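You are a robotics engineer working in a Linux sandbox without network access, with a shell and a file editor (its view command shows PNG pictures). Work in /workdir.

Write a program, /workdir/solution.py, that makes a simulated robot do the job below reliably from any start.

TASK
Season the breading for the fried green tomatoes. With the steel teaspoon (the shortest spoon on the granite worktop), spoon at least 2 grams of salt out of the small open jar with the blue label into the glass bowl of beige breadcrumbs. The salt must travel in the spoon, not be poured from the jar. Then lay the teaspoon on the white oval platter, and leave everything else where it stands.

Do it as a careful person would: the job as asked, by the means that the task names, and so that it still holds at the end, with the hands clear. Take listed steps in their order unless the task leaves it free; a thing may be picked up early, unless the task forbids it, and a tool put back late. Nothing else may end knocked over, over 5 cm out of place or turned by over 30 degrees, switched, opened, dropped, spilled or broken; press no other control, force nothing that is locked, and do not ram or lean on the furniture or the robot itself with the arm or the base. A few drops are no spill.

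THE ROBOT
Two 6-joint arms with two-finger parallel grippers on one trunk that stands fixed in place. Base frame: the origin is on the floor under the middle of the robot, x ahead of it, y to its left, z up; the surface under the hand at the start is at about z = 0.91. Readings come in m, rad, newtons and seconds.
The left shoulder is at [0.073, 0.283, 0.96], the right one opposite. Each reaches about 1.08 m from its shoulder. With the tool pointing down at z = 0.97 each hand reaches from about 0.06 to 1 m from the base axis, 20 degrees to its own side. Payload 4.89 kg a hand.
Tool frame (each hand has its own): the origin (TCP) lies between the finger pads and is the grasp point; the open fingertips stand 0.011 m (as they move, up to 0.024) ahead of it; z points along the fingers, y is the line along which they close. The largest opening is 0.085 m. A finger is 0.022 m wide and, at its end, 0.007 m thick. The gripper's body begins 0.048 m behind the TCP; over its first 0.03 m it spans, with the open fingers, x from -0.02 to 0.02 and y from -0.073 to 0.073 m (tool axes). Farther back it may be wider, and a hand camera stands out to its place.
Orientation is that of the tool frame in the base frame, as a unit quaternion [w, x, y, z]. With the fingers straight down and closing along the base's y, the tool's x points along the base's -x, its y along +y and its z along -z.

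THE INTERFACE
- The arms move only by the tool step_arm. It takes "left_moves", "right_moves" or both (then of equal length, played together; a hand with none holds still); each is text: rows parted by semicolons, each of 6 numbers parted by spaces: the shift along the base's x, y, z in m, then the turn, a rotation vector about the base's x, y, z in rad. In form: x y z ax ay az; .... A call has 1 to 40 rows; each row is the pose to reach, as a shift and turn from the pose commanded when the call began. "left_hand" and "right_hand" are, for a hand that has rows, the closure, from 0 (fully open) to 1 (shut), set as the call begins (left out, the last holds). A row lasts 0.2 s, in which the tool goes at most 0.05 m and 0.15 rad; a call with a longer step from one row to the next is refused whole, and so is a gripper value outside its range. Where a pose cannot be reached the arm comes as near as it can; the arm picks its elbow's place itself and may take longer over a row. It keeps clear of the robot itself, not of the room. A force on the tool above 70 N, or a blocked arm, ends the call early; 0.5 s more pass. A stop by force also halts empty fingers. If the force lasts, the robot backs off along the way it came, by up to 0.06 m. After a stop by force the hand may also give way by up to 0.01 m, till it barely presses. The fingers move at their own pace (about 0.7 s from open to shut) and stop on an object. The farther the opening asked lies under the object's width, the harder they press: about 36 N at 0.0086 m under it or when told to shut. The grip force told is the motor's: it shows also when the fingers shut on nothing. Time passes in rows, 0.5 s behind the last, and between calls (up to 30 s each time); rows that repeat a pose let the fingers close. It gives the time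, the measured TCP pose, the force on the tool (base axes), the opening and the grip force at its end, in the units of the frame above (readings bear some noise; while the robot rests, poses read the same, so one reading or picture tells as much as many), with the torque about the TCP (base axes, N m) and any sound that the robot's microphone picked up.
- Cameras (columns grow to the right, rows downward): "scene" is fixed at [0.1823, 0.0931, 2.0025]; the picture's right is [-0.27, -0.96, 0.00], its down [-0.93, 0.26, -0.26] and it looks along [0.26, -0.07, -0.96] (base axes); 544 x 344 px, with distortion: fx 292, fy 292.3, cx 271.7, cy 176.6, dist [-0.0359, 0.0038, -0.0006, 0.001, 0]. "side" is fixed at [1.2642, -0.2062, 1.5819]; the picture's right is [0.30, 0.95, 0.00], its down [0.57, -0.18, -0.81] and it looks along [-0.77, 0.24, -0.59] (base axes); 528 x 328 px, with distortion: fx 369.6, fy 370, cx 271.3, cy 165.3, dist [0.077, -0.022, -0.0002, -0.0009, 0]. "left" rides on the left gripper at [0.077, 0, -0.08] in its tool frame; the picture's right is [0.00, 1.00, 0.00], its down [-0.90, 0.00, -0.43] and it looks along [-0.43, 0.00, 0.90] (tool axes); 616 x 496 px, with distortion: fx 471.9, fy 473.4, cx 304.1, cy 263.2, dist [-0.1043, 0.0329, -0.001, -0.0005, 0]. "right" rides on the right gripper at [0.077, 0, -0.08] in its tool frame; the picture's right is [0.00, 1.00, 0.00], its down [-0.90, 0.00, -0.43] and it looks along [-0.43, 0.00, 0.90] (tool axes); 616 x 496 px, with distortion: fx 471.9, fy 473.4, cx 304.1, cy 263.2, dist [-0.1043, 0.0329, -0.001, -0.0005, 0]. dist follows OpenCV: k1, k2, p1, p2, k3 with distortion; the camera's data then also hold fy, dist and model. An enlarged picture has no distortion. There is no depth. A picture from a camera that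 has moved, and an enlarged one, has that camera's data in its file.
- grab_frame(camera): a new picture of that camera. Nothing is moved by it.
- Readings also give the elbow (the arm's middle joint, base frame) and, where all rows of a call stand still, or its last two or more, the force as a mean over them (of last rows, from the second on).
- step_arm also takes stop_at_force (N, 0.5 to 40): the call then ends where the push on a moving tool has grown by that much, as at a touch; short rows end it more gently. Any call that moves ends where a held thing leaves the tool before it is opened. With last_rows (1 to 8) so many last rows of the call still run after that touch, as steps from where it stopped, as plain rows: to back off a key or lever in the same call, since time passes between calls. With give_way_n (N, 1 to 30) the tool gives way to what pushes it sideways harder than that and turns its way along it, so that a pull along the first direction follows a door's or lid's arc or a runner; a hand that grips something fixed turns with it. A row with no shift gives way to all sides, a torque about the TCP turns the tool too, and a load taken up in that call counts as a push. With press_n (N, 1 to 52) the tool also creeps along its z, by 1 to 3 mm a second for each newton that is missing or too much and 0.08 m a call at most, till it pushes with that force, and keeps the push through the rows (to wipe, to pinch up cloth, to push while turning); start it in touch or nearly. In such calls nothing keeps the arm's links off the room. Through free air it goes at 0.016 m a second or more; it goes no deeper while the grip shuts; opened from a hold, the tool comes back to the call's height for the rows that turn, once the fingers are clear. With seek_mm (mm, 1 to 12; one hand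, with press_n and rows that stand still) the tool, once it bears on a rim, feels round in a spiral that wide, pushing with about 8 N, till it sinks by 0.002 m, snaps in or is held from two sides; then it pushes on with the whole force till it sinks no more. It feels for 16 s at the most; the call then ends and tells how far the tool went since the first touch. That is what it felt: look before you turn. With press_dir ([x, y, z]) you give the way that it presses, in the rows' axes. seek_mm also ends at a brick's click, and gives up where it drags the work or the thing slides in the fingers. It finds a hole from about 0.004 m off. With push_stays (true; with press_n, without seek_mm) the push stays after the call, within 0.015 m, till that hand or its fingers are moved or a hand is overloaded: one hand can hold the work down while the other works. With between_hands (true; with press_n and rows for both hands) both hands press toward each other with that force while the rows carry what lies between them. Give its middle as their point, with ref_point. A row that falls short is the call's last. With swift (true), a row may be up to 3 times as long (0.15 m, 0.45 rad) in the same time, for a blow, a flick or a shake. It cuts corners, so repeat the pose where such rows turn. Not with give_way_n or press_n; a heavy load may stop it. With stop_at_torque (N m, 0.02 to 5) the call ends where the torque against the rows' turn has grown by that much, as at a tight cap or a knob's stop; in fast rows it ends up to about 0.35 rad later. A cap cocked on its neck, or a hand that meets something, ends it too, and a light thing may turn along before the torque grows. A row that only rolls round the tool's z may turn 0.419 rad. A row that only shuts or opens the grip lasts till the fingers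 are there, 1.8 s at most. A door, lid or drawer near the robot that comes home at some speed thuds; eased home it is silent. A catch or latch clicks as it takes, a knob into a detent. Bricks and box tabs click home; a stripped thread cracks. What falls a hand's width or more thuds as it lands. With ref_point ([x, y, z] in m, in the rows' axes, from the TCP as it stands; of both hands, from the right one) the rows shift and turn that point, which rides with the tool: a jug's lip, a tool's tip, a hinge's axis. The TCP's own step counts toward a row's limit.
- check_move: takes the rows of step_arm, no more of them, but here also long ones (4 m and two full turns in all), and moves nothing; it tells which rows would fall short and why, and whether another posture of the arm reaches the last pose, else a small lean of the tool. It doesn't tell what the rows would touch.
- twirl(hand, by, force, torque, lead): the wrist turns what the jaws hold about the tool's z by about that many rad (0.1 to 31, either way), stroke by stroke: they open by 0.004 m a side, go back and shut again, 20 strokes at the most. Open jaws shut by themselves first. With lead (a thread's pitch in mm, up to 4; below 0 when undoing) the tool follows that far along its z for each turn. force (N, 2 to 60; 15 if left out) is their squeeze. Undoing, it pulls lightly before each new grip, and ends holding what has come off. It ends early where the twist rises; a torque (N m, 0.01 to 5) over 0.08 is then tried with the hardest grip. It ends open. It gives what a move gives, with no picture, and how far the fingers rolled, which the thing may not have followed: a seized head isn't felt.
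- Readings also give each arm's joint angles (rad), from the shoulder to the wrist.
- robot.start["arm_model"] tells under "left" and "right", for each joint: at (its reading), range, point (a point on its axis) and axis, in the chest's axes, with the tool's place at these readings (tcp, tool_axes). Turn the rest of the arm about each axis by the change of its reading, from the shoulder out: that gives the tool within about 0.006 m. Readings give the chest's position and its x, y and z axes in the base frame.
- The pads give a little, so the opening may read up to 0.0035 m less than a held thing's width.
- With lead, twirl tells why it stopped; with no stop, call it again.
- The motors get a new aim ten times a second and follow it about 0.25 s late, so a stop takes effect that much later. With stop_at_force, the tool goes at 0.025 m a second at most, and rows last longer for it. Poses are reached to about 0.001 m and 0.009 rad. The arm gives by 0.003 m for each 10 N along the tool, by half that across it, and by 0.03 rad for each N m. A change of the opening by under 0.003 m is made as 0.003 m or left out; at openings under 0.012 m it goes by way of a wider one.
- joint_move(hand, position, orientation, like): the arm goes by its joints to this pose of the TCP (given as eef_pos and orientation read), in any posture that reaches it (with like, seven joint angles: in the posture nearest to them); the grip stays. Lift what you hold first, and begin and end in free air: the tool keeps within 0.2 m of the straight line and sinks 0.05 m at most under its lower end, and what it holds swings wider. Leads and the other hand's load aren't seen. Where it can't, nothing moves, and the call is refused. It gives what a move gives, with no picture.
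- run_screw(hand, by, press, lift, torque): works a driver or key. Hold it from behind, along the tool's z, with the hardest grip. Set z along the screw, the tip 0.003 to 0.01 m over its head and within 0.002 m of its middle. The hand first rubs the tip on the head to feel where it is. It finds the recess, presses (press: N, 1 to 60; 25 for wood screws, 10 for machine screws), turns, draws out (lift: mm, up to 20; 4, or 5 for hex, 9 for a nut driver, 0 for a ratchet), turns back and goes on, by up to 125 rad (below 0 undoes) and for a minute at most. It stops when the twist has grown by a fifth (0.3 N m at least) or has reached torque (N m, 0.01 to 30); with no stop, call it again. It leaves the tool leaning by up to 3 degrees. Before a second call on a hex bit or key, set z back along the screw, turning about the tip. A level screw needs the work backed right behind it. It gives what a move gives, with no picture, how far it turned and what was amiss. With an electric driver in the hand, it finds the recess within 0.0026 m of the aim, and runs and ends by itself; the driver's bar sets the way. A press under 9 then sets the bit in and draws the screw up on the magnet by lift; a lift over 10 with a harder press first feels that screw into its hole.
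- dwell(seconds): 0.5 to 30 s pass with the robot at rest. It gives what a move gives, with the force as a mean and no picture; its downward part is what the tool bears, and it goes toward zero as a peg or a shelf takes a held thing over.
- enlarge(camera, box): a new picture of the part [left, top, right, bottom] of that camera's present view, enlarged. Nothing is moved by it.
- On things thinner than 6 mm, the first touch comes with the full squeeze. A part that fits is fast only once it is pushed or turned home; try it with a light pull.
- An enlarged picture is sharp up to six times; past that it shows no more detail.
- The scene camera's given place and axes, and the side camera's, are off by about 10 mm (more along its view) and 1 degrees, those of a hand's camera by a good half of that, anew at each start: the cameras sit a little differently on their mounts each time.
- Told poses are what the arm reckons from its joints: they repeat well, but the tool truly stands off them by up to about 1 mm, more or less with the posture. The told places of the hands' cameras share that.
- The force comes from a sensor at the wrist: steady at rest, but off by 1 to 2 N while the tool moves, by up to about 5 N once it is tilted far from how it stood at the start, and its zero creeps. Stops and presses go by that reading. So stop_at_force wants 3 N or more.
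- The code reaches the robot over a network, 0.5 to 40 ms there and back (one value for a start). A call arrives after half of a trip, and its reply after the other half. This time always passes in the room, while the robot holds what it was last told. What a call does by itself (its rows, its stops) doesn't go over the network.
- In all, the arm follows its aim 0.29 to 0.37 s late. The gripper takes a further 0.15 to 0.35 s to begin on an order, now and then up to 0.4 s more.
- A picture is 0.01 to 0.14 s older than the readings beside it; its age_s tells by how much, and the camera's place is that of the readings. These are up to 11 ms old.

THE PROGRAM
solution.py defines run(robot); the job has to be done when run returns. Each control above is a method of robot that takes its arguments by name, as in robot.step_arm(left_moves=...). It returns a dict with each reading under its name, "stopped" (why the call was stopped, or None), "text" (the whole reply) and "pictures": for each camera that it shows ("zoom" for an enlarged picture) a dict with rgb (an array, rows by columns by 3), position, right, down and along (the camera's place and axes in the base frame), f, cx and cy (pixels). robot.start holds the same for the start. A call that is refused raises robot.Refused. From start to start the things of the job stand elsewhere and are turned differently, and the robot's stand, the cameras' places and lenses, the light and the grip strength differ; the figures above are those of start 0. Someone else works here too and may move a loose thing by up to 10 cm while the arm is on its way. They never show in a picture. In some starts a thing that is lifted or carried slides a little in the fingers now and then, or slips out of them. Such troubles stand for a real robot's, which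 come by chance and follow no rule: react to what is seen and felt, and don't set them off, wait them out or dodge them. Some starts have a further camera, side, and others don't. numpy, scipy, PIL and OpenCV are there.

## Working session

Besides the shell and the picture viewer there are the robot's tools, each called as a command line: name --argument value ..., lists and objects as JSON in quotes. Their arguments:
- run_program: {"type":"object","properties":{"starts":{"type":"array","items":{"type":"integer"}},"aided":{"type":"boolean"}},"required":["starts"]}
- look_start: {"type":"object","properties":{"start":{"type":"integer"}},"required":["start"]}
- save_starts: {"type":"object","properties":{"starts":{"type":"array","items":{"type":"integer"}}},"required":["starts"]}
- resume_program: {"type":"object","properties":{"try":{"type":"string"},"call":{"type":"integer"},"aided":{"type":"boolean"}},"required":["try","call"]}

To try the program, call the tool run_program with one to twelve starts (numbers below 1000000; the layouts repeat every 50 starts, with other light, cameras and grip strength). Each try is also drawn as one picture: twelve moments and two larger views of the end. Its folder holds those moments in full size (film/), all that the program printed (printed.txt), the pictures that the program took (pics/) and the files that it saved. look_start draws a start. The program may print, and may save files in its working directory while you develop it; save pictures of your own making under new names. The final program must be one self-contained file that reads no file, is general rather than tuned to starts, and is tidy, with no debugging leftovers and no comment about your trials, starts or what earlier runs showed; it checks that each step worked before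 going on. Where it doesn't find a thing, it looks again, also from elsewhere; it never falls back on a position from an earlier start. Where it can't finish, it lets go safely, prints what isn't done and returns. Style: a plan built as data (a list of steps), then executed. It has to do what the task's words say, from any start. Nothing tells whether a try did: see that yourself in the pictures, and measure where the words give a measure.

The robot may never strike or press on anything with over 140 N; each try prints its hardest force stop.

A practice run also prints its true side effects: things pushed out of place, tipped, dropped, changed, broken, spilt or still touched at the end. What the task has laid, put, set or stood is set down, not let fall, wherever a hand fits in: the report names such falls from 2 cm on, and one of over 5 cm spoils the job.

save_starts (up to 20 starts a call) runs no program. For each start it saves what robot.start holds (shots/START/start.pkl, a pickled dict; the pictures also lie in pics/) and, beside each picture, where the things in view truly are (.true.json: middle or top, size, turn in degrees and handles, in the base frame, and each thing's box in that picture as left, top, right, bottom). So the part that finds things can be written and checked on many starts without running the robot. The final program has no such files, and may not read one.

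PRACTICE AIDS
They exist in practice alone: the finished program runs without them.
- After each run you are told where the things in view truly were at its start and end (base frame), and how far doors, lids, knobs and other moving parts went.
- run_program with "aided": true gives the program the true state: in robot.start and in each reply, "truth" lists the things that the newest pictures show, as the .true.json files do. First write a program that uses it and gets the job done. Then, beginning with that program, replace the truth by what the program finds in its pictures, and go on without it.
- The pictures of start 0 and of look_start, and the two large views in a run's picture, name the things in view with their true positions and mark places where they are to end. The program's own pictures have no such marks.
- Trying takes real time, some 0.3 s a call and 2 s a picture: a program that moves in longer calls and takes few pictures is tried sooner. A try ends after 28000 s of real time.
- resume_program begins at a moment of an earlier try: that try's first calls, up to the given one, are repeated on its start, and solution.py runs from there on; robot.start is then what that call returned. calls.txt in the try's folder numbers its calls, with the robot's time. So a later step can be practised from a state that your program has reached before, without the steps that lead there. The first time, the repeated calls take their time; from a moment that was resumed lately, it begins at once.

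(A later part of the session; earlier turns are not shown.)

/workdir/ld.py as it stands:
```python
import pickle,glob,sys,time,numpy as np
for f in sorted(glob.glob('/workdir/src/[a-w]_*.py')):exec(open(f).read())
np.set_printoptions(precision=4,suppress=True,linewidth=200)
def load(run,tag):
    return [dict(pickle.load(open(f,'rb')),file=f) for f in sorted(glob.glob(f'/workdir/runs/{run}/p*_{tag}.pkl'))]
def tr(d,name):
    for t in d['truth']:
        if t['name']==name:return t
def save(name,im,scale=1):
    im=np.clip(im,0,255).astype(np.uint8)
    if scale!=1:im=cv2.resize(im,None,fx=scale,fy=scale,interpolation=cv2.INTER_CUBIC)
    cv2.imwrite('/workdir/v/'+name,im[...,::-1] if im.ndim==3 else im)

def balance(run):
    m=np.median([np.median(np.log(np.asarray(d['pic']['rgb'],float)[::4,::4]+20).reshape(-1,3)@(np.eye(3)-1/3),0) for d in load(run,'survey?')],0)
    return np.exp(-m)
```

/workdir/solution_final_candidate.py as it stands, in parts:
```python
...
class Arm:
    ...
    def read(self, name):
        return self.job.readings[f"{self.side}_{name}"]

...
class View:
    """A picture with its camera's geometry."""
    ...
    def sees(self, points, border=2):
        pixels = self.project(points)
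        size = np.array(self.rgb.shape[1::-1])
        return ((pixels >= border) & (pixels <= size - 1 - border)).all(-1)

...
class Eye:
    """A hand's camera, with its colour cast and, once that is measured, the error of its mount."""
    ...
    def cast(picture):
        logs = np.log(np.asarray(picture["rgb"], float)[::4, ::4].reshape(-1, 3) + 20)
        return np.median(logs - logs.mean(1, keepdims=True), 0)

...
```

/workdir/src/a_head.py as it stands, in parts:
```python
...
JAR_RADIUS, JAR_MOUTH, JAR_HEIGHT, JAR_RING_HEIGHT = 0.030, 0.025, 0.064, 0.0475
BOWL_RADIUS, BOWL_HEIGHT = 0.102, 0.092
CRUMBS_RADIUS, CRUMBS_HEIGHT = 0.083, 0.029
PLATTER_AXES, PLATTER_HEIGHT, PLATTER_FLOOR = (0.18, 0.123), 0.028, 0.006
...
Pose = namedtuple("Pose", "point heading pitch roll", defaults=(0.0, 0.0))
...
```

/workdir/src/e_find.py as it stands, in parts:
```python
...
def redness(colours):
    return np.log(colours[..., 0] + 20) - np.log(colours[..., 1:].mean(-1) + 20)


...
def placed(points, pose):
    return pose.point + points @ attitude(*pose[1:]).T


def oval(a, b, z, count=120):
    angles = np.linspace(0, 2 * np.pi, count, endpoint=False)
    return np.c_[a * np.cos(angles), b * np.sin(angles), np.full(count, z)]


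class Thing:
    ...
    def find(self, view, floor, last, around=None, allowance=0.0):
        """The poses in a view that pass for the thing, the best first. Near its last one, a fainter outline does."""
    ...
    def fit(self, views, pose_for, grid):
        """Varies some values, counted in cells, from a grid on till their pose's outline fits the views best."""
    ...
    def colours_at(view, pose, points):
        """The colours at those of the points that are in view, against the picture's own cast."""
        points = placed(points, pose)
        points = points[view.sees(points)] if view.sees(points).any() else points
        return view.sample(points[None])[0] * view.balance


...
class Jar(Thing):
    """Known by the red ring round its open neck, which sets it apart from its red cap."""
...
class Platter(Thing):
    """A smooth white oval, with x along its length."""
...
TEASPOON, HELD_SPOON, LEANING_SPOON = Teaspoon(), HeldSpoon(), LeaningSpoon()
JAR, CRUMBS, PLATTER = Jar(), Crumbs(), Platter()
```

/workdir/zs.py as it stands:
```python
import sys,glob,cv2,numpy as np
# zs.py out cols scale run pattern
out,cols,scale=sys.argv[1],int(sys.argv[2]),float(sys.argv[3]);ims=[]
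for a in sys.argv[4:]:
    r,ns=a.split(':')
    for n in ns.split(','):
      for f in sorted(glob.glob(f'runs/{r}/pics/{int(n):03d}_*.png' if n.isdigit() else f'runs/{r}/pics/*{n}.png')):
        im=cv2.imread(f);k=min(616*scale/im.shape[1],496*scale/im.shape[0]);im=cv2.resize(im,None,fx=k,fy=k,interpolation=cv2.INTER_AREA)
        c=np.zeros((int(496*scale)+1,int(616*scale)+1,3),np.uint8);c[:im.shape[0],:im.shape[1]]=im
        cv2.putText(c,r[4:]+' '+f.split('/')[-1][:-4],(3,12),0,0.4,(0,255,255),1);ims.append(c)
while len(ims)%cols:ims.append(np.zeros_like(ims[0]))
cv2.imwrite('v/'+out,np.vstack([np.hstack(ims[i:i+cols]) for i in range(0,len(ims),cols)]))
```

```bash
cd /workdir && cat src/c_eye.py src/e_find.py; cat dev_log.py dev_resume.py lg.sh
```

```text
# ------------------------------------------------------------------ pictures

class View:
    """A picture with its camera's geometry."""

    def __init__(self, picture, mount_error=np.zeros(6), balance=np.ones(3)):
        self.picture = picture
        self.rgb = np.asarray(picture["rgb"], np.float32)
        self.focal = np.array([picture["f"], picture.get("fy", picture["f"])])
        self.middle = np.array([picture["cx"], picture["cy"]])
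        self.lens = np.array(picture.get("dist", np.zeros(5)), float)
        self.balance = balance
        self.place(mount_error)

    def place(self, mount_error):
        told = np.column_stack([self.picture[name] for name in ("right", "down", "along")])
        self.origin = self.picture["position"] + told @ mount_error[:3]
        self.axes = (Rotation.from_matrix(told) * Rotation.from_rotvec(mount_error[3:])).as_matrix()

    def project(self, points):
        """Pixels of points in the base frame; far off the picture for those out of view."""
        local = (points - self.origin) @ self.axes
        x, y = np.moveaxis(local[..., :2] / np.maximum(local[..., 2:], 1e-6), -1, 0)
        x, y = np.clip(x, -1.2, 1.2), np.clip(y, -1.2, 1.2)
        k1, k2, p1, p2, k3 = self.lens
        r = x * x + y * y
        gain = 1 + r * (k1 + r * (k2 + r * k3))
        bent = np.stack([x * gain + 2 * p1 * x * y + p2 * (r + 2 * x * x),
                         y * gain + 2 * p2 * x * y + p1 * (r + 2 * y * y)], -1)
        return bent * self.focal + self.middle

    def on_level(self, pixels, z):
        """Where the rays through the pixels meet a level plane."""
        bent = ((pixels - self.middle) / self.focal).reshape(-1, 1, 2)
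        straight = cv2.undistortPoints(bent, np.eye(3), self.lens).reshape(-1, 2)
        rays = np.c_[straight, np.ones(len(straight))] @ self.axes.T
        return self.origin + rays * ((z - self.origin[2]) / rays[:, 2:])

    def sees(self, points, border=2):
        pixels = self.project(points)
        size = np.array(self.rgb.shape[1::-1])
        return ((pixels >= border) & (pixels <= size - 1 - border)).all(-1)

    def sample(self, points, image=None):
        """An image's values at a two-dimensional array of points."""
        pixels = self.project(points).astype(np.float32)
        return cv2.remap(self.rgb if image is None else image, pixels[..., 0], pixels[..., 1],
                         cv2.INTER_LINEAR, borderMode=cv2.BORDER_REPLICATE)

    def from_above(self, z, cell, centre=None, half=0.45):
        """A map of the level z (rows along x, columns along y): colours, what is seen, points."""
        if centre is None:
            centre = self.on_level(np.array(self.rgb.shape[1::-1]) / 2, z)[0]
        steps = np.arange(-half, half, cell)
        x, y = np.meshgrid(centre[0] + steps, centre[1] + steps, indexing="ij")
        points = np.stack([x, y, np.full_like(x, z)], -1)
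        seen = self.sees(points)
        if seen.any():
            box = ndimage.find_objects(seen.astype(int))[0]
            points, seen = points[box], seen[box]
        pixels_per_cell = cell * self.focal[0] / np.linalg.norm(at_height(centre, z) - self.origin)
        image = cv2.GaussianBlur(self.rgb, (0, 0), 0.4 * pixels_per_cell) if pixels_per_cell > 1.5 else None
        return self.sample(points, image), seen, points


class Eye:
    """A hand's camera, with its colour cast and, once that is measured, the error of its mount."""

    def __init__(self, arm):
        self.arm = arm
        self.mount_error = np.zeros(6)
        self.first = arm.robot.start["pictures"][arm.side]
        self.casts = [self.cast(self.first)]
        view = View(self.first)
        place, tool = arm.tool()
        self.origin, self.axes = tool.T @ (view.origin - place), tool.T @ view.axes
        # Pitch 0 looks straight down, with the heading at the top of the picture.
        self.frame = Frame(self.origin, -self.axes[:, [1, 0, 2]])

    @staticmethod
    def cast(picture):
        logs = np.log(np.asarray(picture["rgb"], float)[::4, ::4].reshape(-1, 3) + 20)
        return np.median(logs - logs.mean(1, keepdims=True), 0)

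    def view_of(self, picture):
        return View(picture, self.mount_error, np.exp(-np.median(self.casts, 0)))

    def take(self):
        picture = self.arm.robot.grab_frame(camera=self.arm.side)["pictures"][self.arm.side]
        self.casts.append(self.cast(picture))
        return self.view_of(picture)

    def enlarge(self, points, margin):
        """An enlarged picture of the given points and that many pixels round them."""
        place, tool = self.arm.tool()
        right, down, along = (tool @ self.axes).T
        view = self.view_of(dict(self.first, position=place + tool @ self.origin, right=right, down=down, along=along))
        pixels, size = view.project(points), np.array(view.rgb.shape[1::-1])
        corners = np.r_[np.clip(pixels.min(0) - margin, 0, size - 40), np.clip(pixels.max(0) + margin, 40, size)]
        reply = self.arm.robot.enlarge(camera=self.arm.side, box=[int(corner) for corner in corners])
        return self.view_of(reply["pictures"]["zoom"])

    def tool_of(self, view):
        """The tool's place and axes when the picture was taken."""
        told = View(view.picture)
        tool = Rotation.from_matrix(told.axes @ self.axes.T).as_matrix()
        return told.origin - tool @ self.origin, tool

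    def look_at(self, target, distance, aims, closure=None):
        """A view of the target from the first of the aims (heading, pitch) in reach, or None."""
        poses = [Pose(target + distance * attitude(*aim)[:, 2], *aim) for aim in aims]
        return self.take() if self.arm.travel(self.frame, poses, closure=closure) else None


# ------------------------------------------------------------------ finding things by their outlines

def lightness(colours):
    return np.log(colours.mean(-1) + 20)


def redness(colours):
    return np.log(colours[..., 0] + 20) - np.log(colours[..., 1:].mean(-1) + 20)


def yellowness(colours):
    return np.log(colours[..., :2].mean(-1) + 20) - np.log(colours[..., 2] + 20)


def edges(image, blur, faint):
    """Edges as complex numbers: twice their normal's angle, and a strength that tends to 1."""
    rows, columns = np.gradient(cv2.GaussianBlur(image, (0, 0), blur))
    slope = (rows + 1j * columns) * blur
    return (slope ** 2 / (np.abs(slope) ** 2 + faint ** 2)).astype(np.complex64)


def normals(line):
    """Twice the angle of a closed line's normals, as complex numbers."""
    step = np.roll(line, -1, 0) - np.roll(line, 1, 0)
    along = step[:, 0] + 1j * step[:, 1]
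    return -along ** 2 / (np.abs(along) ** 2 + 1e-18)


def placed(points, pose):
    return pose.point + points @ attitude(*pose[1:]).T


def oval(a, b, z, count=120):
    angles = np.linspace(0, 2 * np.pi, count, endpoint=False)
    return np.c_[a * np.cos(angles), b * np.sin(angles), np.full(count, z)]


class Thing:
    """Something that is known by its outline in one trait of the picture, and by a closer look."""

    name: str
    outline: np.ndarray     # a closed line in the thing's own frame
    parts = (slice(None),)  # of that line, which have to match each
    rest = 0.0              # height of that frame over what the thing stands on
    headings = (0,)         # to be tried
    freedoms = 2            # so many of: two shifts, a turn, a roll
    cell = 0.001            # of the map that is searched
    faint = 0.02            # edges weaker than this count little
    trait = staticmethod(lightness)

    def find(self, view, floor, last, around=None, allowance=0.0):
        """The poses in a view that pass for the thing, the best first. Near its last one, a fainter outline does."""
        guesses = self.guesses(view, floor, around, 0.45 if around is None else 0.17)
        if last and view.sees(placed(self.outline, last)).any():
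            guesses.append(Pose(at_height(last.point, floor + self.rest), last.heading))
        found = []
        for pose, fit in (self.settle(view, guess) for guess in guesses):
            moved = gap(pose.point, last.point) if last else np.inf
            if self.confirmed(view, pose, fit + allowance + 0.05 * (moved < 0.12) + 0.11 * (moved < 0.005)):
                found.append((fit.mean(), pose))
        return [pose for _, pose in sorted(found, key=lambda item: -item[0])]

    def guesses(self, view, floor, around, within, count=4):
        """The poses whose outlines best match a map of the view."""
        level = floor + self.rest + self.outline[:, 2].mean()
        colours, seen, points = view.from_above(level, self.cell, around, within)
        if not seen.any():
            return []
        field = edges(self.trait(colours), 1.0, self.faint) * ndimage.binary_erosion(seen, iterations=3)
        field = cv2.GaussianBlur(field.real, (0, 0), 0.7) + 1j * cv2.GaussianBlur(field.imag, (0, 0), 0.7)
        middle = at_height(self.outline.mean(0), 0)
        reach = int(np.linalg.norm(self.outline - middle, axis=1).max() / self.cell)
        size = [fft.next_fast_len(max(n + reach, 2 * reach + 3)) for n in seen.shape]
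        spectrum = fft.fft2(field, size)
        best, headings = np.zeros(seen.shape), np.zeros(seen.shape)
        for heading in self.headings:
            line = (self.outline - middle) @ attitude(heading).T
            cells = np.rint(line[:, :2] / self.cell).astype(int)
            scores = np.inf
            for part in self.parts:
                template = np.zeros(size, np.complex64)
                np.add.at(template, (cells[part, 0], cells[part, 1]), normals(line)[part] / len(cells[part]))
                scores = np.minimum(scores, fft.ifft2(spectrum * fft.fft2(template).conj()).real)
            scores = scores[:seen.shape[0], :seen.shape[1]]
            headings[scores > best] = heading
            best = np.maximum(best, scores)
        tops = np.argwhere((best == ndimage.maximum_filter(best, 13)) & (best > 0.6 * best.max()))
        tops = sorted(map(tuple, tops), key=lambda top: -best[top])[:count]
        return [Pose(at_height(points[top] - attitude(headings[top]) @ middle, floor + self.rest), headings[top])
                for top in tops]

    def settle(self, view, guess):
        """The pose near a guess whose outline lies on the picture's edges, and each point's fit."""
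        middle = at_height(self.outline.mean(0), 0)
        centre = placed(middle, guess)
        degrees_per_cell = np.degrees(self.cell / np.abs(self.outline - middle).max())

        def pose_for(values):
            x, y, turn, roll = np.pad(values, (0, 4 - len(values)))
            heading = guess.heading + turn * degrees_per_cell
            point = centre + attitude(heading) @ (np.array([x, y, 0]) * self.cell - middle)
            return Pose(point, heading, 0.0, 25 * np.tanh(roll / 4))

        return self.fit([view], pose_for, ([range(-4, 5, 2)] * 3 + [(-3, 0, 3)])[:self.freedoms])

    def fit(self, views, pose_for, grid):
        """Varies some values, counted in cells, from a grid on till their pose's outline fits the views best."""
        usual = np.zeros(len(grid))
        middle = placed(self.outline.mean(0), pose_for(usual))

        def fields_of(view):
            pixels_per_cell = self.cell * view.focal[0] / np.linalg.norm(middle - view.origin)
            field = edges(self.trait(view.rgb), max(0.7, 0.35 * pixels_per_cell), 2 * self.faint)
            return [ndimage.gaussian_filter(field, cells * pixels_per_cell) for cells in (1.0, 0.3, 0.0)]

        def fits(values, fields):
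            points = placed(self.outline, pose_for(values))
            lines = [view.project(points)[:, ::-1] for view in views]
            return np.mean([(ndimage.map_coordinates(field, line.T, order=1) * normals(line).conj()).real
                            for field, line in zip(fields, lines)], 0)

        def climb(values, fields):
            simplex = values + 0.8 * np.vstack([np.zeros(len(values)), np.eye(len(values))])
            return minimize(lambda v: -fits(v, fields).mean(), values, method="Nelder-Mead",
                            options={"initial_simplex": simplex, "xatol": 0.03, "fatol": 2e-4})

        wide, narrow, sharp = zip(*map(fields_of, views))
        trials = [usual]
        for blurred in (wide, narrow):
            trials += sorted(map(np.array, product(*grid)), key=lambda v: -fits(v, blurred).mean())[:3]
        values = min((climb(trial, narrow) for trial in trials), key=lambda top: top.fun).x
        return pose_for(values), fits(values, sharp)

    def confirmed(self, view, pose, fit):
        raise NotImplementedError

    @staticmethod
    def colours_at(view, pose, points):
        """The colours at those of the points that are in view, against the picture's own cast."""
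        points = placed(points, pose)
        points = points[view.sees(points)] if view.sees(points).any() else points
        return view.sample(points[None])[0] * view.balance


def spoon_outline(start, end):
    """The outline of the teaspoon between two distances from its tip."""
    run = np.r_[0, np.cumsum(np.linalg.norm(np.diff(SPOON_SHAPE[:, :2], axis=0), axis=1))]
    marks = np.r_[np.arange(0, 0.056, 0.001), np.arange(0.056, run[-1], 0.0015)]
    along, width, height = (np.interp(marks, run, column) for column in SPOON_SHAPE.T)
    side = np.c_[-along, width, height - SPOON_TIP_HEIGHT][(along >= start) & (along <= end)]
    return np.vstack([side, side[::-1] * [1, -1, 1]])


def on_handle(distance):
    """The point of the teaspoon's handle that far from its tip."""
    height = np.interp(distance, SPOON_SHAPE[:, 0], SPOON_SHAPE[:, 2]) - SPOON_TIP_HEIGHT - 0.001
    return np.array([-distance, 0.0, height])


class Teaspoon(Thing):
    """Its frame lies at the tip, with x pointing away from the handle. Longer spoons don't match."""

    name = "teaspoon"
    outline = spoon_outline(0, SPOON_LENGTH)
    rest = SPOON_TIP_HEIGHT
    headings, freedoms = range(0, 360, 3), 4

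    def __init__(self):
        in_bowl, across = self.outline[:, 0] > -SPOON_BOWL_LENGTH, normals(self.outline).real > -0.4
        self.parts = [in_bowl & across, in_bowl & ~across, ~in_bowl]

    def confirmed(self, view, pose, fit):
        beside = self.colours_at(view, pose, self.outline + np.sign(self.outline) * [0, 0.004, 0])
        tinted = np.percentile(np.hypot(yellowness(beside), redness(beside)), 70) > 0.12
        return fit.mean() > (0.6 if tinted else 0.48) and min(fit[part].mean() for part in self.parts) > 0.29


class HeldSpoon(Thing):
    """The part of the teaspoon that stands out of the fingers."""

    outline = spoon_outline(0, 0.064)
    HELD_AT = 0.087     # from the tip to the middle of what the pads touch

    def grip_seen(self, view, tool, grip):
        """The spoon's frame on the tool, which may have slid, sagged or rolled from the given one; or None."""
        def frame_for(values):
            slide, sag, side, roll = values * self.cell
            about_handle = Rotation.from_rotvec(70 * roll * attitude(0, -12)[:, 0]).as_matrix()
            turn = attitude(0, np.degrees(sag / self.HELD_AT)) @ about_handle
            pinched = on_handle(self.HELD_AT) + [0, 0.0015 * np.tanh(side / 0.0015), 0]
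            return Frame(grip.origin + grip.axes @ (pinched - turn @ on_handle(self.HELD_AT + slide)), grip.axes @ turn)

        grid = [range(-34, 11, 2), range(-8, 45, 4), [0], (-4, 0, 4)]
        pose, fit = self.fit([view], lambda values: pose_of(frame_for(values), *tool), grid)
        if fit.mean() < 0.48:
            return None
        return Frame(tool[1].T @ (pose.point - tool[0]), tool[1].T @ attitude(*pose[1:]))

    @staticmethod
    def grams(view, pose):
        """The salt that the spoon holds at least, judged by how much of its bowl is covered with grains."""
        cell = 0.00015
        along, across = np.meshgrid(np.arange(0.001, 0.036, cell), np.arange(-0.012, 0.012, cell), indexing="ij")
        points = placed(np.stack([-along, across, np.full_like(along, -0.002)], -1), pose)
        inside = np.abs(across) < np.interp(along, SPOON_SHAPE[:, 0], SPOON_SHAPE[:, 1]) - 0.003
        grain = np.abs(edges(lightness(view.sample(points)), 1.2, 0.04))
        covered = cv2.GaussianBlur(grain, (0, 0), 0.0012 / cell) > 0.35
        area = (covered & inside & view.sees(points)).sum() * cell ** 2
        return np.interp(area * 1e6, *zip(*HEAPS))


class LeaningSpoon(Thing):
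    """The handle of a teaspoon that stands in the jar or lies across its mouth."""

    outline = spoon_outline(0.05, SPOON_LENGTH)

    def pose_seen(self, views, jar, heading):
        """The spoon's pose with its handle on the jar's rim, within 30 degrees of a heading; or None."""
        def pose_for(values):
            turn, pitch, side, slide = values * [0.7, 0.7, self.cell, self.cell]
            inward = ahead(heading + turn + np.degrees(side / JAR_MOUTH))
            rim = jar.point + UP * (JAR_HEIGHT + 0.001) - JAR_MOUTH * inward
            return Pose(rim - attitude(heading + turn, pitch) @ on_handle(0.07 + slide), heading + turn, pitch)

        pose, fit = self.fit(views, pose_for, [range(-42, 43, 3), range(0, 100, 4), (-6, -3, 0, 3, 6), (-16, 0, 8)])
        return pose if fit.mean() > 0.25 else None


class Jar(Thing):
    """Known by the red ring round its open neck, which sets it apart from its red cap."""

    name = "salt jar"
    outline = oval(JAR_RADIUS, JAR_RADIUS, JAR_RING_HEIGHT)
    cell, faint, trait = 0.0012, 0.04, staticmethod(redness)

    def confirmed(self, view, pose, fit):
        ring, inside = (redness(self.colours_at(view, pose, oval(r, r, JAR_RING_HEIGHT)))
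                        for r in (JAR_RADIUS - 0.0012, JAR_RADIUS / 2))
        return fit.mean() > 0.4 and np.median(ring) > 0.3 > np.median(inside)


class Crumbs(Thing):
    """An even beige disc, yellower than buttermilk or flour and paler than wood."""

    name = "bowl of breadcrumbs"
    outline = oval(CRUMBS_RADIUS, CRUMBS_RADIUS, CRUMBS_HEIGHT)
    cell, faint, trait = 0.003, 0.006, staticmethod(yellowness)

    def confirmed(self, view, pose, fit):
        inside = self.colours_at(view, pose, np.vstack([self.outline * [k, k, 1] for k in (0.4, 0.6, 0.8)]))
        return fit.mean() > 0.37 and np.mean(np.abs(yellowness(inside) - 0.2) < 0.085) > 0.6


class Platter(Thing):
    """A smooth white oval, with x along its length."""

    name = "platter"
    outline = oval(*PLATTER_AXES, PLATTER_HEIGHT, 240)
    headings, freedoms = range(0, 180, 6), 3
    cell, faint = 0.003, 0.01

    def confirmed(self, view, pose, fit):
        inside = self.colours_at(view, pose, self.outline * [0.8, 0.8, 0.7])
        smooth = np.median(np.abs(np.diff(lightness(inside)))) < 0.015
        return fit.mean() > 0.45 and smooth and np.mean(np.abs(yellowness(inside)) < 0.06) > 0.7


TEASPOON, HELD_SPOON, LEANING_SPOON = Teaspoon(), HeldSpoon(), LeaningSpoon()
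JAR, CRUMBS, PLATTER = Jar(), Crumbs(), Platter()




# ---- development logging
import pickle,time
ALIAS={'bowl of breadcrumbs':'crumb bowl','platter':'serving platter'}
def truth(job,name):
    for t in job.robot.truth:
        if t['name']==ALIAS.get(name,name):return t
class Spy:
    def __init__(s,robot): s.r=robot;s.start=robot.start;s.Refused=robot.Refused;s.truth=list(robot.start.get('truth') or []);s.n=0;s.tag='';s.log=open('log.txt','w');s.w=open('w.txt','w')
    def say(s,*a):print(s.n,*a,file=s.log,flush=True)
    def __getattr__(s,name):
        f=getattr(s.r,name)
        def g(**kw):
            r=f(**kw);s.n+=1;j=s.job
            if r.get('truth'):
                names={t['name'] for t in r['truth']}
                s.truth=list(r['truth'])+[t for t in s.truth if t['name'] not in names]
            if r.get('pictures'):
                tag=s.tag+('_zoom' if name=='enlarge' else '')
                pickle.dump(dict(pic=list(r['pictures'].values())[0],truth=s.truth,tag=tag,mount=j.eye.mount_error,worktop=j.worktop,balance=np.exp(-np.median(j.eye.casts,0)),grip=j.arm.held and tuple(j.arm.held),eye=(j.eye.origin,j.eye.axes)),open(f'p{s.n:03d}_{tag}.pkl','wb'))
            if r.get('stopped') and 'as much as was asked' not in r['stopped']:print('STOP',s.n,r['stopped'][:150] if 'left the tool' not in r['stopped'] else '',np.round(r['left_eef_pos'],2))
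            if name=='check_move' and 'fall short' in r['text']:s.say('CHECK',r['text'][:300])
            if name=='step_arm' and j.arm.held:print(s.n,'t=%.1f'%r['t'],s.tag,r['left_gripper_width'],r['left_grip_force'],np.round(r['left_eef_pos'],3),r['left_force'],file=s.w,flush=True)
            if r.get('sound') : print('SOUND',s.n,r['sound'])
            return r
        return g
_init=Job.__init__
def _i(self,robot):robot.job=self;_init(self,robot)
Job.__init__=_i
_notice=Job.notice
def _n(self,thing,view):
    ok=_notice(self,thing,view);p=self.seen[thing] if ok else None;t=truth(self,thing.name);e=''
    if p and t:
        c=p.point-(0.07*ahead(p.heading) if thing is TEASPOON else 0);e=np.round((c-t['centre'])[:2]*1000,1).tolist()
        if thing is TEASPOON:e+=[round(float((p.heading-t['yaw']+180)%360-180),1),'tilt',t['tilt'],round(float(p.roll))]
    self.robot.say('notice',thing.name,p and (p.point.round(3).tolist(),round(float(p.heading))),e);return ok
Job.notice=_n
_fit=Thing.fit
def _f(self,*a):
    r=_fit(self,*a);self.score=r[1].mean();return r
Thing.fit=_f;HELD_SPOON.score=0
_insp=Job.inspect_spoon
def _s(self):
    old=self.robot.tag;self.robot.tag+='_held';g=self.lastg=_insp(self);self.robot.tag=old;w=grip_frame(*WORKING_GRIP);t=truth(self,'teaspoon');P=self.arm.where(self.arm.held);e=''
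    if t:
        c=placed(np.array([-0.07,0,-0.0026]),P);e=f"err {np.round(attitude(*P[1:]).T@(np.array(t['centre'])-c)*1000,1)} tilt {t['tilt']} vs {P.pitch:.1f} jar {truth(self,'salt jar')['centre']} {truth(self,'salt jar')['tilt']}"
    self.robot.say('held',np.round(w.axes.T@(self.arm.held.origin-w.origin)*1000,1),f'score {HELD_SPOON.score:.2f} g {g:.2f} w',self.arm.read('gripper_width'),self.arm.read('grip_force'),e);return g
Job.inspect_spoon=_s
def _wrap(step):
    def act(job):
        job.robot.tag=step.action.__name__;job.robot.say('==',step.name,'t=%.0f'%job.readings['t']);STEPS.append(step.action.__name__.split('_')[0])
        try:step.action(job)
        except Exception as e:job.robot.say('!!',repr(e),'Dropped' if 'slipped' in repr(e) else '');raise
        finally:
            if step.action is Job.fill_spoon:STEPS[-1]+='(%.1f)'%getattr(job,'lastg',0)
    return step._replace(action=act)
STEPS=[];PLAN[:]=map(_wrap,PLAN)
_run=run
def run(robot):
    try:_run(Spy(robot))
    finally:print(*STEPS[3:])
def resumed(robot,n):
    now=robot.start
    robot=Spy(robot)
    robot.start=pickle.load(open(f'/workdir/shots/{n}/start.pkl','rb'))
    J=Job(robot);J.readings=robot.step_arm(left_moves='0 0 0 0 0 0');robot.grab_frame(camera='scene');robot.grab_frame(camera='left')
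    return robot,J
#!/bin/bash
# lg.sh run [from] [lines]
grep -v "None $" runs/$1/log.txt | awk -v f=${2:-27} '$1>=f' | head -${3:-60} | cut -c1-170 | sed 's/ the teaspoon//; s/notice //; s/ jar \[.*//'
```

```bash
cd /workdir && cat sim.py | head -70; ls shots | tr '\n' ' '; python3 - <<'E'
import json,glob
seen={}
for f in glob.glob('shots/*/pics/*.true.json')+glob.glob('shots/*/*.true.json'):
    d=json.load(open(f))
    for t in (d if isinstance(d,list) else d.get('things',d.get('truth',[]))):
        if t['name'] not in seen: seen[t['name']]=t
for k,t in seen.items(): print(k,t.get('centre'),t.get('size'))
E
```

```text
exec(open('/workdir/ld.py').read())
import json,io,contextlib,collections
from multiprocessing import Pool
W=grip_frame(*WORKING_GRIP);import os;LATE=int(os.environ.get('LATE',0));LEANING_SPOON.pose_seen=lambda *a:None
def layout(n,r):
    T={}
    for f in glob.glob(f'/workdir/shots/{n%30}/**/*.true.json',recursive=True):
        j=json.load(open(f));j=j if isinstance(j,list) else list(j.values())[0] if not 'things' in j else j['things']
        for t in j:T[t['name']]=t
    return T
class Sim:
    class Refused(Exception):pass
    def __init__(s,n,things,r,slip):
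        s.start=pickle.load(open(f'/workdir/shots/{n%30}/start.pkl','rb'));s.r=dict(s.start);s.r['stopped']=None;s.T=things;s.rng=r;s.slip=slip
        s.ch={k:Chain(s.start,k) for k in('left','right')};s.grip=None;s.t=0;s.cl=0;s.log=[];s.minfree=9
    def check_move(s,**k):return {'text':''}
    def tool(s,side):
        w,x,y,z=s.r[side+'_orientation'];return np.array(s.r[side+'_eef_pos']),Rotation.from_quat([x,y,z,w]).as_matrix()
    def frame(s):
        g=s.grip;d=s.slid;H=0.087
        oh=lambda a:np.array([-a,0,np.interp(a,SPOON_SHAPE[:,0],SPOON_SHAPE[:,2])-SPOON_TIP_HEIGHT-0.001])
        turn=attitude(0,np.degrees(s.sag/H));return Frame(g.origin+g.axes@(oh(H)-turn@oh(H-d)),g.axes@turn)
    def drop(s,noise):
        P=pose_of(s.frame(),*s.tool('left'));P=turned(P,s.rng.normal()*noise*400,0.07)
        z=0.9196+(0.006 if s.job.from_platter(P).mean()<1 else 0)
        s.T[TEASPOON]=Pose(at_height(P.point+s.rng.normal(size=3)*noise,z),P.heading);s.grip=None
    def step_arm(s,**k):
        side='left' if 'left_moves' in k else 'right';p0,t0=s.tool(side);q=np.array(s.r[side+'_joint angles'])[Chain.TURNING];r=s.r=dict(s.r);r['stopped']=None;s.t+=1
        if side=='left' and 'left_hand' in k and k['left_hand']!=s.cl:
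            s.cl=k['left_hand'];r['left_gripper_width']=0.085*(1-s.cl)
            if s.cl<1 and s.grip:s.drop(0.0005)
            elif s.cl==1 and p0[2]<0.94 and s.job.pinching:
                P=s.T[TEASPOON];s.grip=Frame(t0.T@(P.point-p0),t0.T@attitude(P.heading));s.slid=0;s.sag=s.rng.uniform(0,0.004);r['left_gripper_width']=0.0072
                s.falls=s.slip and s.rng.random()<0.35;s.path=0;s.at=s.rng.uniform(0.08,0.4) if LATE else 0;s.pp=p0
        last=np.zeros(6)
        for row in k[side+'_moves'].split(';'):
            v=np.array(row.split(),float);R=Rotation.from_rotvec(v[3:])
            assert np.linalg.norm(v[:3]-last[:3])<0.05 and (R*Rotation.from_rotvec(last[3:]).inv()).magnitude()<0.15,'long';last=v
            p,t=p0+v[:3],R.as_matrix()@t0;q=s.ch[side].solve(p,t,q);assert q is not None;s.t+=0.2
            x,y,z,w=Rotation.from_matrix(t).as_quat();a=np.zeros(7);a[Chain.TURNING]=q
            r.update({side+'_eef_pos':p,side+'_orientation':[w,x,y,z],side+'_joint angles':a})
            if side=='right':continue
            low=(p+Arm.HULL@t.T)[:,2].min()
            if s.grip:
                if s.slip and s.rng.random()<0.028:d=s.rng.uniform(0.002,0.008);s.slid+=d;s.sag+=d*s.rng.uniform(0.3,1.0)
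                s.path+=np.linalg.norm(p-s.pp);s.pp=p
                if s.slid>0.055 or s.falls and p[2]>1.0 and s.path>s.at and not s.job.loaded and s.path<0.45 and (not LATE or s.job.from_jar(pose_of(s.frame(),p,t))>0.012):
                    s.log.append('FELL' if s.slid>0.055 else 'slip');s.drop(0.008);r['stopped']='left the tool';r['left_gripper_width']=0;break
                P=pose_of(s.frame(),p,t);low=min(low,placed(np.array([-0.02,0,-0.0096]),P)[2])
            if 'stop_at_force' in k and low<0.91+(0.006 if gap(p,s.T[PLATTER].point)<0.1 else 0):r['stopped']='touch';break
        return r
def pic(eye):
    place,tool=eye.arm.tool();right,down,along=(tool@eye.axes).T
    return eye.view_of(dict(eye.first,position=place+tool@eye.origin,right=right,down=down,along=along))
Eye.take=pic
def notice(self,thing,view):
    if view is None:return None
    P=self.robot.T[thing]
    if thing is TEASPOON and self.robot.grip:return None
    if view.sees(placed(thing.outline,P)).mean()>(0.85 if thing in(TEASPOON,JAR) else 0.6):self.seen[thing]=P;return P
Job.notice=notice
def inspect(self):
    g=self.arm.held=self.robot.frame();slide,_,sag=W.axes.T@(g.origin-W.origin);self.grip_is_good=bool(self.fits(slide,sag)) if hasattr(self,'fits') else -0.005<slide<0.01 and -0.016<sag<0.008
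    return 1.8 if self.loaded else 0
Job.inspect_spoon=inspect
measure_mount=lambda v,s:(np.zeros(6),0.91);Thing.find=lambda *a,**k:[]
_p=Job.pinch
def pinch(self,g):
    self.pinching=True
    try:_p(self,g)
0 1 10 11 12 13 14 15 16 17 18 19 2 20 21 22 23 24 25 26 27 28 29 3 4 5 6 7 8 9 teaspoon [0.343, -0.228, 0.917] [0.14, 0.029, 0.014]
salt jar [0.392, 0.018, 0.942] [0.06, 0.06, 0.064]
crumb bowl [0.821, 0.134, 0.956] [0.204, 0.201, 0.092]
serving platter [0.32, 0.25, 0.924] [0.36, 0.246, 0.028]
green tomato slice [0.543, 0.194, 0.92] [0.079, 0.077, 0.011]
baking tray [0.591, 0.224, 0.922] [0.392, 0.265, 0.025]
paper towel [0.591, 0.223, 0.914] None
salt jar cap [0.57, -0.2, 0.918] [0.06, 0.06, 0.016]
glass lid [0.82, -0.237, 1.093] [0.314, 0.314, 0.073]
electric skillet [0.818, -0.281, 0.992] [0.424, 0.306, 0.129]
buttermilk bowl [0.822, 0.379, 0.949] [0.172, 0.169, 0.078]
bamboo board [0.795, -0.193, 0.919] [0.501, 0.292, 0.018]
dredging fork [0.555, 0.65, 0.921] [0.195, 0.025, 0.022]
flour bowl [0.76, 0.6, 0.963] [0.23, 0.226, 0.105]
dial thermometer [0.943, -0.209, 1.029] [0.054, 0.054, 0.201]
hot sauce cap [0.918, 0.225, 1.077] [0.021, 0.021, 0.014]
```

```bash
cd /workdir && cat fake.py | head -80; cat runs/034_start36/pics/141_left.json; cat src/d_calib.py | head -70
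```

```text
exec(open('/workdir/ld.py').read())
class Fake:
    class Refused(Exception):pass
    def __init__(s,n): s.start=pickle.load(open(f'/workdir/shots/{n%50}/start.pkl','rb'))
    def check_move(s,**k):return {'text':''}
def put(job,place,tool):
    q=job.arm.chain.posture(place,tool);r=dict(job.readings);x,y,z,w=Rotation.from_matrix(tool).as_quat()
    a=np.zeros(7);a[Chain.TURNING]=q
    r.update({'left_eef_pos':place,'left_orientation':[w,x,y,z],'left_joint angles':a});job.readings=r
def know(job,truth):
    for t in truth:
        c=at_height(t['centre'],0.91)
        if t['name']=='teaspoon':job.seen[TEASPOON]=Pose(c+0.07*ahead(t['yaw'])+UP*SPOON_TIP_HEIGHT,t['yaw'])
        if t['name']=='salt jar':job.seen[JAR]=Pose(c,0)
        if t['name']=='crumb bowl':job.seen[CRUMBS]=Pose(c,0)
        if t['name']=='serving platter':job.seen[PLATTER]=Pose(c,t['yaw'])
{"position": [0.4953, -0.1559, 1.14], "right": [0.6687, 0.7434, -0.0039], "down": [0.673, -0.6031, 0.4282], "along": [0.316, -0.289, -0.9037], "f": 471.9, "cx": 304.1, "cy": 263.2, "fy": 473.4, "dist": [-0.1043, 0.0329, -0.001, -0.0005, 0], "model": "radial", "age_s": 0.03}# ------------------------------------------------------------------ measuring the camera's mount

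def speckle(colours, cell):
    """The granite's grain, without the light and shade on it."""
    grey = np.log(colours.mean(-1) + 20)
    return cv2.GaussianBlur(grey, (0, 0), 0.0006 / cell) - cv2.GaussianBlur(grey, (0, 0), 0.006 / cell)


def peak(scores):
    """Row and column of the highest score, finer than a cell; None if it lies at the edge."""
    i, j = np.unravel_index(scores.argmax(), scores.shape)
    if not (0 < i < scores.shape[0] - 1 and 0 < j < scores.shape[1] - 1):
        return None
    lines = (scores[i - 1:i + 2, j], scores[i, j - 1:j + 2])
    return np.array([i, j]) + [(a - c) / (2 * (a - 2 * b + c) - 1e-9) for a, b, c in lines]


def common_patches(first, second, centre, z, search, cell=0.001, half=15):
    """Pixels in two views that show the same patches of the worktop."""
    steps = np.arange(-0.22, 0.22, cell)
    x, y = np.meshgrid(centre[0] + steps, centre[1] + steps, indexing="ij")
    points = np.stack([x, y, np.full_like(x, z)], -1)
    maps = [speckle(view.sample(points), cell) for view in (first, second)]
    whole = ndimage.minimum_filter(first.sees(points) & second.sees(points), 2 * half + 7)
    wide = half + int(search / cell)
    pairs = []
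    for i in range(wide, len(steps) - wide, 20):
        for j in range(wide, len(steps) - wide, 20):
            patch = maps[0][i - half:i + half + 1, j - half:j + half + 1]
            if not whole[i, j] or patch.std() < 0.02:
                continue
            around = maps[1][i - wide:i + wide + 1, j - wide:j + wide + 1]
            scores = cv2.matchTemplate(around, patch, cv2.TM_CCOEFF_NORMED)
            best = peak(scores)
            if best is not None and scores.max() > 0.8:
                there = points[i, j] + np.r_[best - wide + half, 0] * cell
                pairs.append(np.r_[first.project(points[i, j]), second.project(there)])
    return np.reshape(pairs, (-1, 4))


def measure_mount(views, centre):
    """The mount's error and the worktop's height that make the views agree; None if they don't."""
    usual = np.array([0.01] * 3 + [0.02] * 3 + [0.002])
    couples = [(a, b) for i, a in enumerate(views) for b in views[:i]]

    def misfits(values):
        for view in views:
            view.place(values[:6])
        z = WORKTOP_Z + values[6]
        apart = [(a.on_level(p[:, :2], z) - b.on_level(p[:, 2:], z))[:, :2].ravel() for a, b, p in matches]
        return np.concatenate(apart + [values / usual * 0.0003]) / 0.0003

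    values = np.zeros(7)
    for search, scales in ((0.04, (10, 1)), (0.004, (1,))):
        matches = [(a, b, common_patches(a, b, centre, WORKTOP_Z + values[6], search)) for a, b in couples]
        matches = [match for match in matches if len(match[2]) >= 4]
        if len(matches) < len(views):
            return None
        for scale in scales:
            values = least_squares(misfits, values, loss="cauchy", f_scale=scale, x_scale=usual).x
        left_over = np.median(np.abs(misfits(values)))
    return (values[:6], WORKTOP_Z + values[6]) if left_over < 2 else None
```

```bash
cd /workdir && cp -r src src_bak_034 && cat ld.py && sed -n 70,120p sim.py && cat exp_jar.py | head -60
```

```text
import pickle,glob,sys,time,numpy as np
for f in sorted(glob.glob('/workdir/src/[a-w]_*.py')):exec(open(f).read())
np.set_printoptions(precision=4,suppress=True,linewidth=200)
def load(run,tag):
    return [dict(pickle.load(open(f,'rb')),file=f) for f in sorted(glob.glob(f'/workdir/runs/{run}/p*_{tag}.pkl'))]
def tr(d,name):
    for t in d['truth']:
        if t['name']==name:return t
def save(name,im,scale=1):
    im=np.clip(im,0,255).astype(np.uint8)
    if scale!=1:im=cv2.resize(im,None,fx=scale,fy=scale,interpolation=cv2.INTER_CUBIC)
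    cv2.imwrite('/workdir/v/'+name,im[...,::-1] if im.ndim==3 else im)

def balance(run):
    m=np.median([np.median(np.log(np.asarray(d['pic']['rgb'],float)[::4,::4]+20).reshape(-1,3)@(np.eye(3)-1/3),0) for d in load(run,'survey?')],0)
    return np.exp(-m)
    try:_p(self,g)
    finally:self.pinching=False
Job.pinch=pinch;Job.pinching=False
_i=Job.__init__
def init(self,robot):robot.job=self;_i(self,robot)
Job.__init__=init
def make(seed,moved):
    r=np.random.default_rng(seed);dx=r.choice([0,0,0.05]);dy=r.choice([-0.05,0,0.05]);P=lambda x,y,h=0:Pose(np.array([x,y,0.91]),h)
    while True:
        T={CRUMBS:P(0.821+dx,0.134+dy),PLATTER:P(0.32+dx-r.uniform(0,0.04),0.25+dy+r.uniform(-0.04,0.07),90+r.uniform(-6,6)),JAR:P(r.uniform(0.37,0.53)+dx,r.uniform(-0.07,0.02)+dy)}
        h=r.uniform(-180,180);T[TEASPOON]=Pose(np.array([r.uniform(0.265,0.39)+dx,r.uniform(-0.25,-0.07)+dy,0.9196])+0.07*ahead(h),h)
        if moved:
            k=list(T)[r.choice([0,1,2,2,3,3])];T[k]=T[k]._replace(point=T[k].point+ahead(r.uniform(0,360))*r.uniform(0.04,0.1))
        o=placed(TEASPOON.outline,T[TEASPOON]);pl=lambda x:np.linalg.norm(((x-T[PLATTER].point)@attitude(T[PLATTER].heading))[...,:2]/PLATTER_AXES,axis=-1).min()
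        if min(gap(x,T[JAR].point) for x in o)>0.05 and pl(o)>1.1 and pl(T[JAR].point)>1.22 and o[:,0].min()>0.2 and T[JAR].point[0]<0.6:return T,r
def one(a):
    seed,moved=a;T,r=make(seed,moved);desc=' '.join('%s(%.2f,%.2f,%.0f)'%(k.name[:4],*v.point[:2],v.heading) for k,v in T.items());S=Sim(seed,T,r,seed%2);out=io.StringIO()
    with contextlib.redirect_stdout(out):
        try:run(S)
        except Exception as e:import traceback;print('CRASH',traceback.format_exc()[-300:])
    L=[l for l in out.getvalue().splitlines() if not any(w in l for w in('slipped','shifted','At least','lies on'))]+[l for l in S.log if l!='slip']
    return seed,desc,L,S.t
if __name__=='__main__':
    a,b,m=map(int,sys.argv[1:4]);n=0
    with Pool(2) as P:
        for seed,desc,L,t in P.imap(one,[(s,m) for s in range(a,b)]):
            if L:n+=1;print(seed,desc,'t=%d'%t,'\n    ',' | '.join(f'{c}x '+l.replace('While trying to ','').replace(' the teaspoon','')[:200 if 'CRASH' in l else 75] for l,c in collections.Counter(L).items()),flush=True)
    print(n,'of',b-a)

# ---- experiment: let go during the first stroke, then go on with the plan
DONE=[]
def _fill(self):
    self.hover(JAR,self.way_through,0.01);self.inspect_spoon()
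    if not self.grip_is_good:raise Trouble('shifted')
    poses=self.way_through(self.seen[JAR])
    t0=[t for t in self.robot.start['truth'] if t['name']=='teaspoon'][0]
    k={15:1,-166:0,-5:3,-27:6,-109:17,-50:10,-15:15,-54:1}.get(round(t0['yaw']),2)
    self.dipping=True;self.arm.move(self.held,poses[:k+1],step=0.028,turn=8);DONE.append(1)
    pose=self.arm.where(self.held);self.release(pose);self.lost_at_jar=self.from_jar(pose)<0.03;self.arm.set_fingers(HALF_OPEN)
    raise Trouble(f'let go at {k}')
def _mk(s):
    def f(job):
        if DONE:return s.action(job)
        job.robot.tag='fill_spoon';_fill(job)
    return s._replace(action=f)
PLAN[:]=[_mk(s) if s.name.startswith('fill') else s for s in PLAN]
_run2=run
def run(robot):DONE.clear();_run2(robot)
```

```bash
cd /workdir && python3 - <<'E'
def sub(p,pairs):
    s=open(p).read()
    for a,b in pairs:
        assert s.count(a)==1,(p,a,s.count(a))
        s=s.replace(a,b)
    open(p,'w').write(s)
sub('src/a_head.py',[("BOWL_RADIUS, BOWL_HEIGHT = 0.102, 0.092\n","CAP_RADIUS, CAP_HEIGHT = 0.030, 0.016\nBOWL_RADIUS, BOWL_HEIGHT = 0.102, 0.092\n")])
sub('src/e_find.py',[('''class Crumbs(Thing):''','''class Cap(Thing):
    """The jar's cap, red all over. The job has no use for it, but it lies low where the fingers work."""

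    name = "jar's cap"
    outline = oval(CAP_RADIUS, CAP_RADIUS, CAP_HEIGHT)
    cell, faint, trait = 0.0012, 0.04, staticmethod(redness)

    def confirmed(self, view, pose, fit):
        inside = self.colours_at(view, pose, np.vstack([self.outline * [k, k, 1] for k in (0.3, 0.6, 0.85)]))
        return fit.mean() > 0.4 and np.mean(redness(inside) > 0.3) > 0.7


class Crumbs(Thing):'''),
("JAR, CRUMBS, PLATTER = Jar(), Crumbs(), Platter()\n","JAR, CAP, CRUMBS, PLATTER = Jar(), Cap(), Crumbs(), Platter()\nNEEDED = (TEASPOON, JAR, CRUMBS, PLATTER)\n")])
E
cat > t50.py <<'E'
exec(open('/workdir/ld.py').read())
import json
from PIL import Image
from multiprocessing import Pool
CAPS={30:(.62,-.15),31:(.57,-.2),32:(.62,-.25),33:(.62,-.15),34:(.57,-.25),35:(.62,-.2),36:(.62,-.2),37:(.57,-.2),38:(.57,-.25),39:(.57,-.25)}
def one(n):
    out=[];casts=[];last=None
    for f in sorted(glob.glob(f'/workdir/runs/034_start{n}/pics/*_left.png'))[:14]:
        p=json.load(open(f[:-3]+'json'));p['rgb']=np.array(Image.open(f).convert('RGB'));p['position']=np.array(p['position']);casts.append(Eye.cast(p))
        v=View(p,np.zeros(6),np.exp(-np.median(casts,0)));t=time.process_time();r=CAP.find(v,0.91,last);t=time.process_time()-t
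        true=Pose(np.array([*CAPS[n],0.91]),0);vis=v.sees(placed(CAP.outline,true)).mean()
        if r:last=r[0]
        if r or vis>0:out.append(f"{f[-12:-9]}:{vis:.1f}:"+(str(np.round((r[0].point-true.point)[:2]*1000).astype(int).tolist()).replace(' ','') if r else '-'))
    return f'{n} {t:.1f}s '+' '.join(out)
with Pool(2) as P:
    for l in P.imap(one,CAPS):print(l)
E
export OMP_NUM_THREADS=1; python3 t50.py
```

```text
30 0.1s 015:0.6:[-5,-11] 021:0.3:- 026:1.0:[14,7] 033:0.1:- 094:1.0:-
31 0.3s 013:1.0:- 024:1.0:[-1,-6] 031:0.8:[2,-6] 035:0.6:- 039:0.2:-
32 0.2s 016:1.0:- 026:1.0:[0,7] 033:1.0:[-3,9] 037:0.5:- 094:1.0:-
33 0.4s 015:0.6:[-9,5] 020:0.2:- 025:1.0:[9,-3] 097:0.4:-
34 0.2s 014:1.0:- 024:1.0:[-1,-1] 028:0.8:[-4,-3] 031:1.0:[-2,-2] 035:1.0:[-4,5] 039:0.3:- 057:1.0:[-2,-3] 064:0.3:- 091:1.0:[-2,-2] 097:0.7:- 111:0.8:-
35 0.4s 016:1.0:- 027:1.0:[5,-7]
36 0.4s 016:1.0:- 027:1.0:[2,3] 034:1.0:[4,3] 038:0.5:- 063:0.4:[-8,-3]
37 0.3s 017:1.0:[1,-3] 028:0.7:[-11,4]
38 0.1s 016:1.0:- 027:1.0:[-10,-1] 034:1.0:[-7,-3] 038:0.6:- 093:1.0:[-10,-1]
39 0.3s 015:1.0:- 026:0.8:[0,0] 080:0.1:-
```

```bash
cd /workdir && python3 zs.py a.png 4 0.5 034_start31:13,35 034_start32:16,94 034_start34:14,97,111 034_start35:16 034_start38:16,38 034_start39:15 034_start30:94
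```

```text
(no output)
```

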